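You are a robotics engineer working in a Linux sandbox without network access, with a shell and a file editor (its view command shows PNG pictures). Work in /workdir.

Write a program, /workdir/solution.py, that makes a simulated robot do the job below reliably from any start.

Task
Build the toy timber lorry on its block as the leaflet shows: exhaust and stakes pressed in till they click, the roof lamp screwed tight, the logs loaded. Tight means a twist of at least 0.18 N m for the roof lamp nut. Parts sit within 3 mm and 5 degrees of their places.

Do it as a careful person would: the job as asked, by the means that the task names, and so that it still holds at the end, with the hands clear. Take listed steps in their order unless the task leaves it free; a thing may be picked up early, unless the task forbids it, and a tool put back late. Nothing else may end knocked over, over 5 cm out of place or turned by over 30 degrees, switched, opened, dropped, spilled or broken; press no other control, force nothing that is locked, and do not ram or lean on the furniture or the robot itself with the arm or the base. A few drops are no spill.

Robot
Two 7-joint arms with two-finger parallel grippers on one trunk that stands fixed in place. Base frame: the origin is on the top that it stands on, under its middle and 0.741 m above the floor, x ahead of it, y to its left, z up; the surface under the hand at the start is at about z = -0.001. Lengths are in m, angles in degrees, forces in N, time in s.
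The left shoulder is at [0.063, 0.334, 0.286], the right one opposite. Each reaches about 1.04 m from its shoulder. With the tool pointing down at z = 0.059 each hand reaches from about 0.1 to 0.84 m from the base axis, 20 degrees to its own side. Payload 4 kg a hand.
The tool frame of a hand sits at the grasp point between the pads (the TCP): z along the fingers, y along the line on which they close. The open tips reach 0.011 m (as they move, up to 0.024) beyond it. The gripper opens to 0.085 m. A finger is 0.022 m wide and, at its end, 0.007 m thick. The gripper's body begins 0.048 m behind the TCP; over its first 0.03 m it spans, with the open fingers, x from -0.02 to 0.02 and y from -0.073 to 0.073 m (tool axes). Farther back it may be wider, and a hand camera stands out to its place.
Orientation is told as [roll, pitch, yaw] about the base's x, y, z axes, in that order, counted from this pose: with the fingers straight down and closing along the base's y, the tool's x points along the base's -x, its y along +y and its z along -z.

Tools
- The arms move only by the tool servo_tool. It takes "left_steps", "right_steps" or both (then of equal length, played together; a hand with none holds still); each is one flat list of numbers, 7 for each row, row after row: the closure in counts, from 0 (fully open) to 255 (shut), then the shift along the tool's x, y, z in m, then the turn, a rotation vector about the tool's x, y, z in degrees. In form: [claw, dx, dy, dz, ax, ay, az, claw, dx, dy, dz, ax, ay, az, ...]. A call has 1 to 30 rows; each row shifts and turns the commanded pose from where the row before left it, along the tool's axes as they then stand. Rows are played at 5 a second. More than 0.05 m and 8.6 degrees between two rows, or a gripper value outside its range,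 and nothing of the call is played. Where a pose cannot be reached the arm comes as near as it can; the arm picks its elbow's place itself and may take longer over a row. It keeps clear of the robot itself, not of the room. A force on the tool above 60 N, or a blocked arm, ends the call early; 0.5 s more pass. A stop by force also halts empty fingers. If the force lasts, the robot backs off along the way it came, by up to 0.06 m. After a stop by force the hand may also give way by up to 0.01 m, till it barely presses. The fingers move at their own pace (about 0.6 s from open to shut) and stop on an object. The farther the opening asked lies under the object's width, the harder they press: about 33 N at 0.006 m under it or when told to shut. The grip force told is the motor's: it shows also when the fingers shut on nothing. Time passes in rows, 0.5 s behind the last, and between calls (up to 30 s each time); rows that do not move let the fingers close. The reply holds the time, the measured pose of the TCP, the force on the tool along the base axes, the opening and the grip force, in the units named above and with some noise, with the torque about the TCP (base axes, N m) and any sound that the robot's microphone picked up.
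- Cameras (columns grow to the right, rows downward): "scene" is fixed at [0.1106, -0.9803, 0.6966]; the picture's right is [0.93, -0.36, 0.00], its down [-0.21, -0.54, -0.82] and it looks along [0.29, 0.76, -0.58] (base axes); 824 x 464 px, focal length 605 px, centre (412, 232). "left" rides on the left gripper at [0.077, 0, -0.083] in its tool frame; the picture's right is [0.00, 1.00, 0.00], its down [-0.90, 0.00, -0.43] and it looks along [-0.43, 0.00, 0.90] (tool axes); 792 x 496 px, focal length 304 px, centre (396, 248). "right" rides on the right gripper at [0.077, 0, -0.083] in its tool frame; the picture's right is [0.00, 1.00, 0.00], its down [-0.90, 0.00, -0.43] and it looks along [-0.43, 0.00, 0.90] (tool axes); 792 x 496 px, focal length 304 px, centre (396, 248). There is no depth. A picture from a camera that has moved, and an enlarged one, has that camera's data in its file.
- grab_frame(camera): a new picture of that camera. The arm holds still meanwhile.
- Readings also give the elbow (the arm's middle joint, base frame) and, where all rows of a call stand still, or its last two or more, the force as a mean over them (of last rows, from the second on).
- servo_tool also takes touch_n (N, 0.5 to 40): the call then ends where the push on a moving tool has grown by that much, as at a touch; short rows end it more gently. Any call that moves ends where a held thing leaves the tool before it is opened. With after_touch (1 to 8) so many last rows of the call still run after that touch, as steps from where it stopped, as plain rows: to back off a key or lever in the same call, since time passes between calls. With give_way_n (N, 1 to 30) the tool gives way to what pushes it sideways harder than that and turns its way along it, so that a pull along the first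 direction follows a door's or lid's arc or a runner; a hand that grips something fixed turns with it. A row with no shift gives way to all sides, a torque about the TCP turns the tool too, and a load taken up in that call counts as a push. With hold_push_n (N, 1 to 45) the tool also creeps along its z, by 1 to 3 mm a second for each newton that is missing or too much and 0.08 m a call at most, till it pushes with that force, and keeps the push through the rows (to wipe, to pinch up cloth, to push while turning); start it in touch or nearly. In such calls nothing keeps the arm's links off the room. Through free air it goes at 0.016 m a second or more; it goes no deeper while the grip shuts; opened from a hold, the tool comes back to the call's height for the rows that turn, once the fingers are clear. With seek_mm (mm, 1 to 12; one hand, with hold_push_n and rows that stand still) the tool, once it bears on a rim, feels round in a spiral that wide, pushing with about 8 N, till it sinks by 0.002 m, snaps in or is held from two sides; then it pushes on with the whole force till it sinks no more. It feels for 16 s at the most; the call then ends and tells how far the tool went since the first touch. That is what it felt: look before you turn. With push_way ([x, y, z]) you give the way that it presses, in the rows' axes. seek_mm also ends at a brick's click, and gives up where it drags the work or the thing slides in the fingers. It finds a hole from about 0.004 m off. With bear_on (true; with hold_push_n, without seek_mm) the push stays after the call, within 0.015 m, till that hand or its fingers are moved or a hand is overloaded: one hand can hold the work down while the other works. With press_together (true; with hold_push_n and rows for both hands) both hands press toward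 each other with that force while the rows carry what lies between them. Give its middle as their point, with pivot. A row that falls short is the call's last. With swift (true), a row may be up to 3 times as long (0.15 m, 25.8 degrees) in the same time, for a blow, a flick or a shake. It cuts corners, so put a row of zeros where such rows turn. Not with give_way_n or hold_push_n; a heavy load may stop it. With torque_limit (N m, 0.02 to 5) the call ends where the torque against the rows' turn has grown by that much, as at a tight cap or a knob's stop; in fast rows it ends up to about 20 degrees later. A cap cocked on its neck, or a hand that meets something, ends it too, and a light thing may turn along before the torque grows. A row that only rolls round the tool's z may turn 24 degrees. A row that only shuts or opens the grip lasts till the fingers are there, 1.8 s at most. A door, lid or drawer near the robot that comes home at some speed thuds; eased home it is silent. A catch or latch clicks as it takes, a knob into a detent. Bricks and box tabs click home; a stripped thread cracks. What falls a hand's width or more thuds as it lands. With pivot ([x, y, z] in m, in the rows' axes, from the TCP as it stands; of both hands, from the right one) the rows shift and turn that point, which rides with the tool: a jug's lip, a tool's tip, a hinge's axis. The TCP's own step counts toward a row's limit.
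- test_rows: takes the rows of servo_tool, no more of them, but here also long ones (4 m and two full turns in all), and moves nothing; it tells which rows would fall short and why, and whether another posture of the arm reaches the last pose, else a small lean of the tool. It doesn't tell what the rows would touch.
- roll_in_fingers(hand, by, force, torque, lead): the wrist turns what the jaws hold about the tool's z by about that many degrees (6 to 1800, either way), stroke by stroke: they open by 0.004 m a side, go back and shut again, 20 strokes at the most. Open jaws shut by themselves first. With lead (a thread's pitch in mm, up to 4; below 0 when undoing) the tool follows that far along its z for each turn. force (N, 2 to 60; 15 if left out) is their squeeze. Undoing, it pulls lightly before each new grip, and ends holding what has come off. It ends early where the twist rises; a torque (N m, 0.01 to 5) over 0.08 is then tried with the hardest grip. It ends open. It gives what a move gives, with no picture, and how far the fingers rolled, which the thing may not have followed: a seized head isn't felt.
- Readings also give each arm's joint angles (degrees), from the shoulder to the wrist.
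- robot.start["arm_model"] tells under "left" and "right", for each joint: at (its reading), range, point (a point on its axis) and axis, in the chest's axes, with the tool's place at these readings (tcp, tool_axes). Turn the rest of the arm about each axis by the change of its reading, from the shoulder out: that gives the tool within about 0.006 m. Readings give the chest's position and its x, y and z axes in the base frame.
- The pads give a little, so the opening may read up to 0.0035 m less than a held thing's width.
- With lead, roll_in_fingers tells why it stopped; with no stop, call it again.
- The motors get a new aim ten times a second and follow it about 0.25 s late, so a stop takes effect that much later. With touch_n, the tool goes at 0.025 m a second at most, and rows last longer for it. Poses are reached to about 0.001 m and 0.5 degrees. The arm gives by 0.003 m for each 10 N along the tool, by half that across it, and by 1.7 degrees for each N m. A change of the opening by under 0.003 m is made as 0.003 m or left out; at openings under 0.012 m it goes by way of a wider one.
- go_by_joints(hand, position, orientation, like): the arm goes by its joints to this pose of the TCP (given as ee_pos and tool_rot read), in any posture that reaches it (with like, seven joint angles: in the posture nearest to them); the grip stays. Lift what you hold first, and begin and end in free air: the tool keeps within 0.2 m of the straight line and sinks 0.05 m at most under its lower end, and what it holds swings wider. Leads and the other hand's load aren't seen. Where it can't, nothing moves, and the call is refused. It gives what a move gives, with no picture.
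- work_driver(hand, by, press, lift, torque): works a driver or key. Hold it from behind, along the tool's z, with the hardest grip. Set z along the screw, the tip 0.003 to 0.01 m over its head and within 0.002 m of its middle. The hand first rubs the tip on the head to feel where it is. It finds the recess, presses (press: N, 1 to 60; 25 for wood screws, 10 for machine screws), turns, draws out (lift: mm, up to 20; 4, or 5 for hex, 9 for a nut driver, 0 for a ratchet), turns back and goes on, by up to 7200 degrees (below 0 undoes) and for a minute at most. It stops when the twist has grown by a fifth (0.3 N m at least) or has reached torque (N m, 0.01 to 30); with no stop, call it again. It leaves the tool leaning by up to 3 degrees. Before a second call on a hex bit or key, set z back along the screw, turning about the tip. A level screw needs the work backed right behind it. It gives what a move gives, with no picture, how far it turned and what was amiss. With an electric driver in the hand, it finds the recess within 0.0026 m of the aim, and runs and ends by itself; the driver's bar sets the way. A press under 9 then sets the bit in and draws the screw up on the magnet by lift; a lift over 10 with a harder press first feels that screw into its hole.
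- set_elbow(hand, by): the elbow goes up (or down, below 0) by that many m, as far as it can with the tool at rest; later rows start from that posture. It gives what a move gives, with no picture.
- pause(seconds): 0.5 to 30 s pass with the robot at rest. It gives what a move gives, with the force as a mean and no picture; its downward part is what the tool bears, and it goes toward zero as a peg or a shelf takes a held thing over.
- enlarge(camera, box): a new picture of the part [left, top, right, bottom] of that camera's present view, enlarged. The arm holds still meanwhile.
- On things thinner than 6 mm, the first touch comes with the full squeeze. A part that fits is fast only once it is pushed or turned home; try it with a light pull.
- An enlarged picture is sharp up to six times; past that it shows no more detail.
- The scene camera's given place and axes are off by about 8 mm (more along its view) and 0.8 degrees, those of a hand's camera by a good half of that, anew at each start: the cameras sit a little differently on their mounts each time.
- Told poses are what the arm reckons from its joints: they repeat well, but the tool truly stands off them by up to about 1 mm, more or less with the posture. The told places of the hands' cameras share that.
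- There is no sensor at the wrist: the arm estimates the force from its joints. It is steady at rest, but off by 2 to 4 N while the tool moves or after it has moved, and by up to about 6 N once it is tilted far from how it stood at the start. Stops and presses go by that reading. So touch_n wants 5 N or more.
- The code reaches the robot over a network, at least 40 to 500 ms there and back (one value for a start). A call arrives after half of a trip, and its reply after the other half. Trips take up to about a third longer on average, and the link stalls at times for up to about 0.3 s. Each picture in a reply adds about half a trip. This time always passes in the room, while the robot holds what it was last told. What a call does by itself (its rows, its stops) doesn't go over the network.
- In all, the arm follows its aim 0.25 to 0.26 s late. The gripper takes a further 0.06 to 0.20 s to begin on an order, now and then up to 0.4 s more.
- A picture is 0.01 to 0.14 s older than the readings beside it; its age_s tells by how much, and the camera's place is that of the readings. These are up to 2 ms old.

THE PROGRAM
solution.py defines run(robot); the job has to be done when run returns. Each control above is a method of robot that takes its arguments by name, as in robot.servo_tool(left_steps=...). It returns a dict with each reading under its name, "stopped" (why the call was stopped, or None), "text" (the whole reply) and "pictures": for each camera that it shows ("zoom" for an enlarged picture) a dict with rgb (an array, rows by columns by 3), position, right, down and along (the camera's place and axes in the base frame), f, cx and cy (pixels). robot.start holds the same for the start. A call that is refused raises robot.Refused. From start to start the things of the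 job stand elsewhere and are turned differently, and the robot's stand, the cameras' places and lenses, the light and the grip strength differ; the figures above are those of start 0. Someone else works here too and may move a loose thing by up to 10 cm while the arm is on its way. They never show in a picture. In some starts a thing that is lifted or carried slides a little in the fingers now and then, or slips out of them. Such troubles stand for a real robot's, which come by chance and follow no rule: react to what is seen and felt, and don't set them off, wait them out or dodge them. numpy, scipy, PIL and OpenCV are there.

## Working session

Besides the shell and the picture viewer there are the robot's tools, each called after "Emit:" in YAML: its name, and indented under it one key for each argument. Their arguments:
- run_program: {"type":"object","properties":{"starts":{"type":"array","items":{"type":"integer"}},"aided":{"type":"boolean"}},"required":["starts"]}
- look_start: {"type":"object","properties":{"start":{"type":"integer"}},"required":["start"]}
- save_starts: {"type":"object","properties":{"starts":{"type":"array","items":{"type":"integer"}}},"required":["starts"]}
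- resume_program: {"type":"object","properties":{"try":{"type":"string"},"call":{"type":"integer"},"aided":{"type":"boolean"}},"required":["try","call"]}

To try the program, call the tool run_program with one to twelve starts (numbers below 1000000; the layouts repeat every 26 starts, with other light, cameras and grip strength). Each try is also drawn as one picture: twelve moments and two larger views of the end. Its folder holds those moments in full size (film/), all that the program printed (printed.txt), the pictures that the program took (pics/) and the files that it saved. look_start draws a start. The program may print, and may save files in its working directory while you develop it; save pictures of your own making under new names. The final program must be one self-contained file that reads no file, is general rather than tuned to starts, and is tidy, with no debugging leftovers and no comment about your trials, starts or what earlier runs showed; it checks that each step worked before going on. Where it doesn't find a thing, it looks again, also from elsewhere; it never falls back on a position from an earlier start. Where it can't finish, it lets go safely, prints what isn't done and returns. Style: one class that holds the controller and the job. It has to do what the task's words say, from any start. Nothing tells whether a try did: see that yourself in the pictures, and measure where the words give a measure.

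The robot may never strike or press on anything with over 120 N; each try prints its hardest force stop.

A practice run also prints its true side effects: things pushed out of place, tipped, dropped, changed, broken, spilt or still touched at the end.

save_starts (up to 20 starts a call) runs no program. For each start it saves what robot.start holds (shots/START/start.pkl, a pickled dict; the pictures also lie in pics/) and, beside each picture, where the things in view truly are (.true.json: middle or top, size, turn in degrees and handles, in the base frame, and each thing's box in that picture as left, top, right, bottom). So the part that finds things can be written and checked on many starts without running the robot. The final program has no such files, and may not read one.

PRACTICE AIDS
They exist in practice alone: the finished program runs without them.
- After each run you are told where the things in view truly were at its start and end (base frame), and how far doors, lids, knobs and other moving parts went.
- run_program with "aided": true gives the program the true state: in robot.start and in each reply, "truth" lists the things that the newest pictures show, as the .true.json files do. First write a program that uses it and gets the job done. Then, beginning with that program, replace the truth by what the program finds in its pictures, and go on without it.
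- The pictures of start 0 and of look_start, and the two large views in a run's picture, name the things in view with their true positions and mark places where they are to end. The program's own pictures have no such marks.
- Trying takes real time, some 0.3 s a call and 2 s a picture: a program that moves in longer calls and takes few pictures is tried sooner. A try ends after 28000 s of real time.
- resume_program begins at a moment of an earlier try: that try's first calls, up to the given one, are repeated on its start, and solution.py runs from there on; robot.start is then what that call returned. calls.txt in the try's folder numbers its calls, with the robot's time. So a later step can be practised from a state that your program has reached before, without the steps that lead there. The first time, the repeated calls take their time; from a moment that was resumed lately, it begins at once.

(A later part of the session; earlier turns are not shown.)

```bash
cd /workdir/dev/src; cat 00_head* 10_geom* 20_parts* 30_fit*
```

```text
"""Builds the toy timber lorry on its block."""

from functools import lru_cache
from types import SimpleNamespace

import cv2
import numpy as np
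from scipy.spatial.distance import cdist
from scipy.spatial.transform import Rotation

MM = 0.001
X, Y, Z = np.eye(3)


# ---------------------------------------------------------------- poses

def turn(axis, degrees):
    """The pose that turns about a unit axis."""
    return pose_of(Rotation.from_rotvec(np.radians(degrees) * np.asarray(axis, float)).as_matrix())


def shift(x=0.0, y=0.0, z=0.0):
    return pose_of(None, (x, y, z))


def pose_of(rotation=None, place=(0, 0, 0)):
    pose = np.eye(4)
    if rotation is not None:
        pose[:3, :3] = rotation
    pose[:3, 3] = place
    return pose


def inverse(pose):
    return pose_of(pose[:3, :3].T, -pose[:3, :3].T @ pose[:3, 3])


def apply(pose, points):
    return np.asarray(points, float) @ pose[:3, :3].T + pose[:3, 3]


def raised(pose, by):
    return shift(z=by) @ pose


def unit(v):
    return v / np.maximum(np.linalg.norm(v, axis=-1, keepdims=True), 1e-12)


def rotvec(rotation):
    return Rotation.from_matrix(rotation[:3, :3]).as_rotvec()


def angle_between(a, b):
    return float(np.degrees(np.arccos(np.clip(unit(a) @ unit(b), -1, 1))))


def nudged(pose, step):
    """The pose shifted by step[:3] and turned about its own origin by step[3:], in outer axes."""
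    return pose_of((Rotation.from_rotvec(step[3:]) * Rotation.from_matrix(pose[:3, :3])).as_matrix(), pose[:3, 3] + step[:3])


def difference(pose, start):
    """The step that nudges start into pose."""
    return np.r_[pose[:3, 3] - start[:3, 3], rotvec(pose[:3, :3] @ start[:3, :3].T)]


def offset(pose, start):
    """How far apart two poses are: metres and degrees."""
    step = difference(pose, start)
    return np.linalg.norm(step[:3]), np.degrees(np.linalg.norm(step[3:]))


def grid(*ticks):
    """All combinations of the ticks, one to a row."""
    return np.stack(np.meshgrid(*ticks, indexing="ij"), axis=-1).reshape(-1, len(ticks))


# ---------------------------------------------------------------- shapes (drawn in mm, kept in m)

def box(x, y, z, paint, edges=True):
    """A box between the given bounds; a single number stands for a width about zero."""
    bounds = np.array([(-b / 2, b / 2) if np.isscalar(b) else b for b in (x, y, z)], float)
    return dict(kind="box", low=bounds.min(axis=1) * MM, high=bounds.max(axis=1) * MM, paint=paint, edges=edges)


def lathe(profile, paint, at=(0, 0, 0), axis=2, rims=None):
    """A turned body; the profile lists (height, radius), and rims names the corners that show as edges."""
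    rims = range(len(profile)) if rims is None else rims
    return dict(kind="lathe", profile=np.array(profile, float) * MM, at=np.array(at, float) * MM, axis=axis,
                paint=paint, rims=list(rims))


def spot(at, radius, axis=2, paint="hole"):
    """A round mark on a face, such as the mouth of a hole."""
    return lathe([(-0.02, radius), (0.02, radius)], paint, at, axis, rims=[1])


def line(start, end):
    """A straight mark on a face."""
    return dict(kind="line", ends=np.array([start, end], float) * MM)


def axes_about(axis):
    return np.roll(np.eye(3), -axis - 1, axis=0)


def corners(low, high):
    return grid(*zip(low, high))


def make_shape(items, spacing=2.5 * MM, **facts):
    """Compiles boxes and turned bodies into solids for rays and distances, and into samples of their edges."""
    solids, edge, along, bulges = [], [], [], []
    for item in items:
        if item["kind"] == "box":
            solids.append((item["low"], item["high"], np.zeros(3), 1.0, item["paint"]))
            continue
        if item["kind"] == "line":
            start, end = item["ends"]
            count = round(np.linalg.norm(end - start) / spacing)
            edge.append(start + (end - start) * (np.arange(count)[:, None] + 0.5) / count)
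            along.append(np.tile(unit(end - start), (count, 1)))
            continue
        u, v, w = axes_about(item["axis"])
        for (h0, r0), (h1, r1) in zip(item["profile"], item["profile"][1:]):
            if h0 == h1:
                continue
            r = min(r0, r1)
            solids.append((item["at"] + w * min(h0, h1) - (u + v) * r, item["at"] + w * max(h0, h1) + (u + v) * r,
                           u + v, r, item["paint"]))
            count = round(np.hypot(h1 - h0, r1 - r0) / spacing * 1.5 + 0.2)
            for t in (np.arange(count) + 0.5) / max(count, 1):
                bulges.append(np.r_[item["at"] + w * (h0 + t * (h1 - h0)), u, v, w, r0 + t * (r1 - r0),
                                    (r1 - r0) / (h1 - h0)])
        for h, r in item["profile"][item["rims"]]:
            count = max(14, round(2 * np.pi * r / spacing))
            a = np.arange(count)[:, None] * 2 * np.pi / count
            edge.append(item["at"] + w * h + r * (np.cos(a) * u + np.sin(a) * v))
            along.append(np.cos(a) * v - np.sin(a) * u)
    low, high, radial, radius, paint = map(np.array, zip(*solids))
    shape = SimpleNamespace(middle=(low + high) / 2, half=(high - low) / 2, radial=radial, radius=radius, paint=paint,
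                            bulges=np.reshape(bulges, (-1, 14)), **facts)
    for item in items:
        if item["kind"] == "box" and item["edges"]:
            for axis in range(3):
                u, v, w = axes_about(axis)
                half, middle = (item["high"] - item["low"]) / 2, (item["high"] + item["low"]) / 2
                count = round(2 * half[axis] / spacing)
                row = middle + w * half * ((np.arange(count)[:, None] + 0.5) / max(count, 1) * 2 - 1)
                for corner in (u + v, u - v, v - u, -u - v):
                    points = row + corner * half
                    filled = sum(distance(shape, points + 0.1 * MM * side) < 0 for side in (u + v, u - v, v - u, -u - v))
                    edge.append(points[filled % 2 == 1])
                    along.append(np.tile(w, (len(edge[-1]), 1)))
    shape.edge = np.vstack(edge) if edge else np.zeros((0, 3))
    shape.along = np.vstack(along) if edge else np.zeros((0, 3))
    return with_bounds(shape)


def with_bounds(shape):
    shape.low, shape.high = (shape.middle - shape.half).min(axis=0), (shape.middle + shape.half).max(axis=0)
    shape.box, shape.centre = corners(shape.low, shape.high), (shape.low + shape.high) / 2
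    shape.size = np.linalg.norm(shape.high - shape.low) / 2
    shape.heart = np.average(shape.middle, axis=0, weights=shape.half.prod(axis=1))
    return shape


def distance(shape, points):
    """Signed distance from points, in the shape's own axes, to the shape."""
    apart = np.abs(points[:, None] - shape.middle)
    flat = np.where(shape.radial > 0, -1.0, apart - shape.half)
    ring = np.sqrt((apart ** 2 * shape.radial).sum(axis=2)) - shape.radius
    outside = np.sqrt((np.maximum(flat, 0) ** 2).sum(axis=2) + np.maximum(ring, 0) ** 2)
    return (outside + np.minimum(np.maximum(flat.max(axis=2), ring), 0)).min(axis=1)


def clearance(points, radii, bodies, far=0.03):
    """The least gap between balls and (shape, pose) bodies; gaps beyond far all count as far."""
    least = far
    for shape, pose in bodies:
        own = apply(inverse(pose), points)
        close = np.maximum(shape.low - own, own - shape.high).max(axis=1) - radii < least
        if close.any():
            least = min(least, (distance(shape, own[close]) - radii[close]).min())
    return least


def cast(shape, eye, rays, grow=0.0):
    """Where rays from the eye first meet the shape, as multiples of their length, and in which solid."""
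    apart = eye - shape.middle
    half = np.maximum(shape.half + grow, 0)
    scale = 1 / np.where(np.abs(rays) < 1e-9, 1e-9, rays)[:, None]
    mid, wide = -apart * scale, half * np.abs(scale)
    near, far = (mid - wide).max(axis=2), (mid + wide).min(axis=2)
    a = rays ** 2 @ shape.radial.T + 1e-12
    b = rays @ (shape.radial * apart).T
    root = b * b - a * ((shape.radial * apart ** 2).sum(axis=1) - (shape.radius + grow) ** 2)
    wide = np.sqrt(np.maximum(root, 0))
    near, far = np.maximum(near, (-b - wide) / a), np.minimum(far, (wide - b) / a)
    near[(near >= far) | (far < 0)] = np.inf
    return near.min(axis=1), near.argmin(axis=1)


def top_of(bodies, spots):
    """The height of the highest body over each spot."""
    eye, top = 100 * Z, np.full(len(spots), -np.inf)
    for shape, pose in bodies:
        box = apply(pose, shape.box)[:, :2]
        near = np.flatnonzero(((spots[:, :2] >= box.min(axis=0)) & (spots[:, :2] <= box.max(axis=0))).all(axis=1))
        rays = spots[near] * (1, 1, 0) - eye
        top[near] = np.maximum(top[near], eye[2] * (1 - cast(shape, apply(inverse(pose), eye), rays @ pose[:3, :3])[0]))
    return top


def evenly(count, most):
    return np.linspace(0, count - 1, min(most, count)).astype(int)


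def outline(shape, eye, most=2000):
    """The edge samples that an eye, given in the shape's own axes, can see, with their directions."""
    centre, u, v, w, radius, slope = np.split(shape.bulges, [3, 6, 9, 12, 13], axis=1)
    eu, ev, ew = (((eye - centre) * axis).sum(axis=1, keepdims=True) for axis in (u, v, w))
    cosine = (radius + slope * ew) / np.maximum(np.hypot(eu, ev), 1e-9)
    grazed = np.abs(cosine[:, 0]) < 0.98
    points, along = [shape.edge], [shape.along]
    for side in (-1, 1):
        a = np.arctan2(ev, eu) + side * np.arccos(np.clip(cosine, -1, 1))
        out = np.cos(a) * u + np.sin(a) * v
        point = centre + radius * out
        points.append(point[grazed])
        along.append(unit(np.cross(out - slope * w, point - eye))[grazed])
    points, along = np.vstack(points), np.vstack(along)
    points, along = points[evenly(len(points), most)], along[evenly(len(points), most)]
    seen = cast(shape, eye, points - eye, -0.1 * MM)[0] > 1
    return points[seen], along[seen]


# ---------------------------------------------------------------- the kit (x to the cab, z up, origin under the middle)

def peg(x, foot, height, paint, radius=3.9, chamfer=1.5):
    profile = [(foot, radius), (foot + height - chamfer, radius), (foot + height, radius - chamfer)]
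    return lathe(profile, paint, (x, 0, 0), rims=[0, 2])


def wheel(side):
    tyre = [(31.2, 21), (32.9, 23), (42.8, 23), (44.5, 21)]
    return [lathe([(side * h, r) for h, r in profile], paint, axis=1, rims=rims) for profile, paint, rims in
            (([(21, 6.5), (31.2, 6.5)], "wood", [0, 1]), (tyre, "tyre", [0, 3]), ([(44.5, 7.2), (45.7, 7)], "wood", [1]))]


STAKE_HOLES = [(-20, -23), (-20, 23), (-94, -23), (-94, 23)]
DECK_HOLES = [(50, 0, 4.3), (-56, 0, 4.15), (9, -19, 4.45)] + [(x, y, 3.4) for x, y in STAKE_HOLES]

SHAPES = {
    "block": make_shape([box(249.8, 109.4, (0, 14), "grey"), box(220, 37.4, (14, 30), "grey"),
                         peg(100, 30, 9, "steel"), peg(-5, 30, 9, "steel")]),
    "underframe": make_shape([box(224, 40, (0, 11), "wood")]
                             + [box(x, 40, (11, 22), "wood") for x in ((-112, -86.4), (-77.6, -34.4), (-25.6, 67.6), (76.4, 112))]
                             + [peg(-56, 22, 10, "wood"), peg(50, 22, 77, "steel", 4, 1),
                                spot((100, 0, 0), 4.2), spot((-5, 0, 0), 4.2)]),
    "wheel set": make_shape([lathe([(-21, 4), (21, 4)], "cream", axis=1, rims=[])] + wheel(1) + wheel(-1)),
    "deck": make_shape([box(240, 58, (0, 12), "cream")] + [peg(x, 12, 9, "wood") for x in (106, 86, 30)]
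                       + [spot((x, y, z), r) for x, y, r in DECK_HOLES for z in (0, 12)]),
    "exhaust": make_shape([lathe([(0, 3), (1.2, 4.2), (10, 4.2), (10, 6), (18.8, 6), (18.8, 7), (54, 7), (56, 4.5), (76, 4.5)],
                                 "black", rims=[0, 3, 5, 6, 8])]),
    "bonnet": make_shape([box(43.9, 43.9, (0, 27.8), "red"), box((21.9, 22.9), 26, (4.5, 23), "steel")]
                         + [lathe([(21.9, 3.5), (23.5, 3.2)], "yellow", (0, y, 16.5), 0, [0]) for y in (-17.6, 17.6)]
                         + [spot((x, 0, 0), 4.2) for x in (-10, 10)]),
    "cab": make_shape([box((-26.5, 25.4), 56, (0, 46), "red"), box(53.3, 57.2, (46, 54), "cream"),
                       box((-6.5, 19.7), 56.4, (25.6, 43), "glass"), box((24.4, 25.7), 46, (30.4, 43), "glass"),
                       spot((4.5, 0, 54), 4.35), spot((4.5, 0, 0), 4.35), spot((-15.5, 0, 0), 4.2)]),
    "nut": make_shape([lathe([(0, 15), (13.6, 15), (20.5, 13.5), (23, 8), (24, 2)], "orange", rims=[0]),
                       spot((0, 0, 0), 4.3)]),
    "stake": make_shape([lathe([(0, 2.2), (1, 3.2), (10, 3.2), (10, 6), (48, 6), (50, 4.5)], "yellow", rims=[0, 3, 5])]),
    "log": make_shape([lathe([(-55, 7.2), (-54.3, 8.1), (54.3, 8.1), (55, 7.2)], "bark", axis=0, rims=[0, 3])]),
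}

COUNTS = {"block": 1, "deck": 1, "underframe": 1, "bonnet": 1, "cab": 1, "wheel set": 3, "log": 3, "nut": 1, "stake": 4, "exhaust": 1}
SPINS = {"wheel set": Y, "log": X, "exhaust": Z, "nut": Z, "stake": Z}
FACES = [np.eye(4), turn(X, 180), turn(X, 90), turn(X, -90), turn(Y, 90), turn(Y, -90)]
RESTS = {"block": [0], "deck": [0, 1, 2, 3], "underframe": [0, 2, 3], "cab": range(6), "bonnet": range(6), "wheel set": [0, 2],
         "log": [0], "nut": [0, 1, 4], "stake": [0, 4], "exhaust": [0, 4]}

# Brightness, redness and yellowness beside the board's green (in natural logarithms), and how much they vary.
PAINTS = {"grey": ((0.2, 0.17, 0.03), (0.3, 0.04, 0.04)), "red": ((-0.15, 0.8, 0.5), (0.5, 0.2, 0.28)),
          "cream": ((0.72, 0.13, 0.0), (0.2, 0.05, 0.1)), "black": ((-0.8, 0.14, 0.01), (0.45, 0.05, 0.06)),
          "bark": ((0.12, 0.34, 0.25), (0.22, 0.04, 0.09)), "orange": ((0.22, 0.48, 0.85), (0.25, 0.18, 0.3)),
          "yellow": ((0.05, 0.28, 1.05), (0.35, 0.1, 0.5)), "wood": ((0.3, 0.39, 0.42), (0.2, 0.05, 0.1)),
          "tyre": ((-0.3, 0.43, 0.35), (0.25, 0.05, 0.13))}
HUES = np.array([[1 / 3, 1, 0.5], [1 / 3, -1, 0.5], [1 / 3, 0, -1]])


def finger_reach(width):
    """How far the fingertips stand beyond the TCP at this opening."""
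    return np.sqrt((57.15 * MM) ** 2 - (width / 2 - 5.1 * MM) ** 2) - 32.1 * MM


def pads_shape(width):
    """The edges of the two finger pads as the hand's camera sees them."""
    gap, tip = width / 2 / MM, finger_reach(width) / MM
    root, items = tip - 37.4, []
    for side in (-1, 1):
        lines = [((10.94, y, root), (10.94, y, tip - 4)) for y in (0, 1.55, 6.6)]
        lines += [((9.94, 0.5, tip - 1), (9.94, 6, tip - 1)), ((10.94, 1.8, root), (10.94, 6.2, root)),
                  ((-7, 0, tip), (7, 0, tip)), ((-10.94, 0, root + 3), (-10.94, 0, tip - 4))]
        items.append(box(21, (side * (gap + 0.3), side * (gap + 6)), (root + 0.3, tip - 1.5), "black", False))
        items += [line(*[(x, side * (gap + y), z) for x, y, z in ends]) for ends in lines]
    return make_shape(items, 0.6 * MM)


def hand_boxes(width):
    """The gripper with its camera, as boxes in the tool's axes (mm), each with the spacing of its test points."""
    gap, tip = width / 2 / MM, finger_reach(width) / MM
    boxes = [((38, 100), (-15, 15), (-125, -80), 12), ((-56, -30), (-17, 17), (-125, -82), 12),
             ((-46, 78), (-46, 46), (-215, -134), 24), ((-38, 38), (-40, 40), (-134, -98), 16),
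             ((-20, 20), (-56 - 0.45 * gap, 56 + 0.45 * gap), (-98, -48), 10)]
    for side in (-1, 1):
        boxes += [((-11, 11), (side * gap, side * (gap + 6.6)), (tip - 38, tip), 4),
                  ((-7.5, 7.5), (side * (gap + 9), side * (gap + 13)), (tip - 38, tip - 6), 4),
                  ((-17, 17), (side * gap, side * (gap + 36)), (-56, tip - 38), 8)]
    return boxes


@lru_cache
def hand_model(millimetres):
    """The gripper at an opening: the shape that its camera sees, and test points on its skin with the radius that each stands for."""
    boxes = hand_boxes(millimetres * MM)
    points, radii = [], []
    for *bounds, spacing in boxes:
        radius = 0.3 * (spacing - 4)
        ticks = [np.linspace(min(b) + radius, max(b) - radius, round(np.ptp(b) / spacing) + 1) for b in bounds]
        skin = np.ones([len(t) for t in ticks], bool)
        skin[1:-1, 1:-1, 1:-1] = False
        points.append(np.stack(np.meshgrid(*ticks, indexing="ij"), axis=-1)[skin])
        radii.append(np.full(skin.sum(), radius))
    return make_shape([box(*b[:3], "black", False) for b in boxes[4:]], points=np.vstack(points) * MM,
                      radii=np.concatenate(radii) * MM)


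# ---------------------------------------------------------------- the surroundings (the board's origin is on its top)

BOARD_SIZE = np.array([0.835, 0.324])
BOARD_THICKNESS = 10 * MM
BOARD = make_shape([box(*BOARD_SIZE / MM, (-10, 0), "mat"), box((175.5, 327.5), (-105, -85), (0, 12), "black"),
                    box((-311.5, -289.5), (110.5, 132.5), (0, 12), "black")]
                   + [box((x - 2.3, x + 2.3), (-141.5, -49.5), (0, 2.5), "black") for x in (-365, -329, -286.5, -250.5, -208, -172)]
                   + [box((x - 4, x + 4), (y - 2, y + 2), (0, 2.5), "black", False)
                      for x in (210, 290) for y in (100, 81, 45, 26, -10.5, -29.5)], 6 * MM)
TABLE = make_shape([box(4000, 4000, (-100, 0), "table", False)])
LEAFLET = make_shape([box(420, (0, 303), (-2, 0), "paper")], 6 * MM)
MAST = np.array([-0.01, 0.0])
STAND = make_shape([lathe([(-20, 55), (90, 55), (90, 35), (900, 35)], "black", (*MAST / MM, 0), rims=[])]
                   + [lathe([(-20, 48), (340, 48)], "grey", (62, y, 0), rims=[]) for y in (-333, 333)]
                   + [box((9, 115), (y - 53, y + 53), (-20, 3), "grey", False) for y in (-333, 333)], 1)


# ---------------------------------------------------------------- fitting shapes to pictures

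def camera_of(picture):
    return pose_of(Rotation.from_matrix(np.c_[picture["right"], picture["down"], picture["along"]]).as_matrix(),
                   picture["position"])


def make_view(picture, camera, covers=()):
    """A picture with its camera's pose, its gradients and the (shape, pose) pairs that cover part of it."""
    rgb = np.asarray(picture["rgb"], np.float32)
    soft = cv2.GaussianBlur(rgb, (0, 0), 0.8)
    level = cv2.GaussianBlur(rgb, (0, 0), 2.5).mean(axis=2) + 40
    slopes = [cv2.Sobel(soft, cv2.CV_32F, dx, 1 - dx, scale=1 / 8) for dx in (1, 0)]
    grain = 1.5 * np.median(np.linalg.norm(slopes[0][::3, ::3], axis=2) / level[::3, ::3])
    return SimpleNamespace(rgb=soft, slopes=slopes, level=level, grain=max(grain, 0.003), camera=camera,
                           f=float(picture["f"]), middle=np.array([picture["cx"], picture["cy"]], float) - 0.5,
                           limit=np.array(rgb.shape[1::-1]) - 1, covers=list(covers), gaps=None)


def project(view, points):
    """Pixels and depths of points."""
    local = (points - view.camera[:3, 3]) @ view.camera[:3, :3]
    depth = np.maximum(local[..., 2], 1e-4)
    return local[..., :2] / depth[..., None] * view.f + view.middle, depth


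def rays_through(view, pixels):
    flat = (np.asarray(pixels, float) - view.middle) / view.f
    return np.concatenate([flat, np.ones_like(flat[..., :1])], axis=-1) @ view.camera[:3, :3].T


def on_level(view, pixels, height):
    """The points at a given height that the pixels show."""
    rays = rays_through(view, pixels)
    return view.camera[:3, 3] + rays * ((height - view.camera[2, 3]) / np.minimum(rays[..., 2:], -1e-3))


def sample(image, pixels):
    pixels = pixels.astype(np.float32)
    return cv2.remap(image, pixels[..., 0], pixels[..., 1], cv2.INTER_LINEAR, borderMode=cv2.BORDER_CONSTANT)


def colours_at(view, points):
    column, row = np.clip(np.round(project(view, points)[0]), 0, view.limit).astype(int).T
    return view.rgb[row, column].swapaxes(0, -2)


def in_sight(view, points, others=()):
    """Which points lie in the picture and behind nothing that is known."""
    pixels, depth = project(view, points)
    seen = (depth > 0.02) & (pixels > 2).all(axis=1) & (pixels < view.limit - 2).all(axis=1)
    eye = view.camera[:3, 3]
    for shape, pose in view.covers + list(others):
        index = np.flatnonzero(seen)
        rays = points[index] - eye
        centre = apply(pose, shape.centre) - eye
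        close = np.linalg.norm(np.cross(unit(rays), centre), axis=1) < shape.size
        if close.any():
            hit = cast(shape, apply(inverse(pose), eye), rays[close] @ pose[:3, :3], -0.1 * MM)[0]
            seen[index[close][hit < 1]] = False
    return seen


def edge_samples(view, shape, pose, others=(), most=500):
    """The visible edge samples of a shape: own points, pixels, normals in the picture and metres per pixel."""
    own, along = outline(shape, apply(inverse(pose), view.camera[:3, 3]), 4 * most)
    keep = np.flatnonzero(in_sight(view, apply(pose, own), others))
    keep = keep[evenly(len(keep), most)]
    own, along = own[keep], along[keep]
    pixels, depth = project(view, apply(pose, own))
    tangent = project(view, apply(pose, own + along * 0.1 * MM))[0] - pixels
    keep = np.linalg.norm(tangent, axis=1) * depth / view.f > 0.025 * MM
    return own[keep], pixels[keep], unit(tangent[keep])[:, ::-1] * (1, -1), depth[keep] / view.f


def edges_across(view, pixels, normals, span):
    """The picture's edges along each normal: their offsets in pixels and their strengths from 0 to 1."""
    steps = np.arange(-span - 1, span + 2)
    tangents = normals[:, ::-1] * (1, -1)
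    grid = pixels[:, None] + steps[:, None] * normals[:, None]
    gx, gy = (sum(sample(slope, grid + side * tangents[:, None]) for side in (-2, 0, 2)) / 3 for slope in view.slopes)
    nx, ny = normals.T[:, :, None, None].astype(np.float32)
    across, aside = np.linalg.norm(gx * nx + gy * ny, axis=2), np.linalg.norm(gx * ny - gy * nx, axis=2)
    before, here, after = across[:, :-2], across[:, 1:-1], across[:, 2:]
    contrast = np.maximum(across - 1.5 * aside, 0)[:, 1:-1] / (sample(view.level, grid)[:, 1:-1] + 1e-3)
    contrast = np.maximum(contrast - view.grain, 0)
    strength = contrast / (contrast + 0.02) * ((here > before) & (here >= after))
    places = steps[1:-1] + np.clip((after - before) / (2 * (2 * here - before - after) + 1e-6), -0.5, 0.5)
    best = np.argsort(-strength, axis=1)[:, :5]
    return np.take_along_axis(places, best, axis=1), np.take_along_axis(strength, best, axis=1)


def pull_of_edges(view, found, pose, blur):
    """How the picture's edges pull on the samples: points, directions, distances, weights and agreement."""
    own, pixels, normals, scale, offsets, strengths = found
    points = apply(pose, own)
    now, depth = project(view, points)
    gaps = (offsets - ((now - pixels) * normals).sum(axis=1, keepdims=True)) * scale[:, None]
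    width = np.maximum(blur, 0.8 * scale)
    votes = strengths * np.exp(-0.5 * (gaps / width[:, None]) ** 2)
    total = votes.sum(axis=1)
    gap = (votes ** 2 * gaps).sum(axis=1) / ((votes ** 2).sum(axis=1) + 1e-12)
    way = np.c_[normals, -(normals * (now - view.middle)).sum(axis=1) / view.f] @ view.camera[:3, :3].T
    return points, way, gap, total / (total + 0.3) / width ** 2, votes.max(axis=1)


def gather_edges(view, shape, pose, reach, others=()):
    own, pixels, normals, scale = edge_samples(view, shape, pose, others)
    if len(own) < 4:
        return None
    span = int(np.clip(reach / np.median(scale), 3, 70))
    return (own, pixels, normals, scale) + edges_across(view, pixels, normals, span)


def fit(shape, pose, views, spread, others=(), reach=4 * MM, axes=None):
    """Fits a shape's pose to the edges in the views; tells what share of its edges agree, and how many more than half.

    spread is how far the pose may change: three shifts (m) and three turns (degrees) in the given axes.
    A log is also tried slid along itself, since its end shows two like edges close together.
    """
    slides = (0, -3 * MM, 3 * MM) if shape is SHAPES["log"] else (0,)
    return max((fit_from(shape, pose @ shift(slide), views, spread, others, reach, axes) for slide in slides),
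               key=lambda found: found.support)


def fit_from(shape, anchor, views, spread, others, reach, axes):
    pose = anchor
    basis = np.kron(np.eye(2), np.eye(3) if axes is None else axes[:3, :3])
    prior = basis @ np.diag(np.r_[spread[:3], np.radians(spread[3:])] ** -2.0) @ basis.T
    size = 6 + 3 * len(views)
    slack = np.zeros((len(views), 3))
    slack_prior = np.repeat([(0.5 * MM) ** -2] * (len(views) - 1) + [(0.05 * MM) ** -2], 3)
    agreement = [np.zeros(1)]
    while reach > 0.45 * MM:
        found = [gather_edges(view, shape, shift(*s) @ pose, reach, others) for view, s in zip(views, slack)]
        for blur in reach * np.array([0.5, 0.4, 0.3, 0.25]):
            matrix, vector, agreement = np.zeros((size, size)), np.zeros(size), [np.zeros(1)]
            matrix[:6, :6], vector[:6] = prior, -prior @ difference(pose, anchor)
            matrix[6:, 6:], vector[6:] = np.diag(slack_prior), -slack_prior * slack.ravel()
            for i, view in enumerate(views):
                if found[i] is not None:
                    points, way, gap, weight, votes = pull_of_edges(view, found[i], shift(*slack[i]) @ pose, blur)
                    rows = np.zeros((len(gap), size))
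                    rows[:, :3] = rows[:, 6 + 3 * i:9 + 3 * i] = way
                    rows[:, 3:6] = np.cross(points - pose[:3, 3], way)
                    matrix += rows.T @ (rows * weight[:, None])
                    vector += rows.T @ (weight * gap)
                    agreement.append(pull_of_edges(view, found[i], shift(*slack[i]) @ pose, 0.3 * MM)[4])
            step = np.linalg.solve(matrix, vector)
            pose, slack = nudged(pose, step[:6]), slack + step[6:].reshape(-1, 3)
        reach /= 2
    agreement = np.minimum(2 * np.concatenate(agreement), 1)
    return SimpleNamespace(pose=pose, share=agreement.sum() / max(len(agreement), 20), support=(agreement - 0.5).sum())


def edge_gaps(view):
    """For each of eight directions of the normal, every pixel's distance to the nearest edge of that direction."""
    if view.gaps is None:
        gx, gy = view.slopes
        xx, xy, yy = (cv2.GaussianBlur((a * b).sum(axis=2), (0, 0), 0.7) for a, b in ((gx, gx), (gx, gy), (gy, gy)))
        way = np.arctan2(2 * xy, xx - yy) / 2
        contrast = np.sqrt(np.hypot(xx - yy, 2 * xy)) / view.level * 1e4
        least = (view.grain + 0.006) * 1e4
        edges = cv2.Canny((contrast * np.cos(way)).astype(np.int16), (contrast * np.sin(way)).astype(np.int16),
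                          least, 2 * least, L2gradient=True) > 0
        aligned = [edges & (np.abs(np.cos(way - k * np.pi / 8)) > 0.94) for k in range(8)]
        view.gaps = np.stack([cv2.distanceTransform(np.uint8(~a), cv2.DIST_L2, 3).clip(0, 60) for a in aligned])
        view.gaps = np.uint8(view.gaps * 4)
    return view.gaps


def match(shape, pose, shifts, views, slack, others=(), most=80):
    """For each shift of the pose, the share of the shape's edges that lie within the slack of an edge in the views."""
    total, count = np.zeros(len(shifts)), 0
    for view in views:
        own, _, normals, scale = edge_samples(view, shape, pose, others, most)
        way = np.round(np.arctan2(normals[:, 1], normals[:, 0]) * 8 / np.pi).astype(int) % 8
        pixels = np.clip(np.round(project(view, apply(pose, own) + shifts[:, None])[0]), 0, view.limit).astype(int)
        gaps = edge_gaps(view)[way, pixels[..., 1], pixels[..., 0]] * (scale / 4)
        total, count = total + np.maximum(1 - (gaps / (slack + scale)) ** 2, 0).sum(axis=1), count + len(own)
    return total / max(count, most / 4)
```

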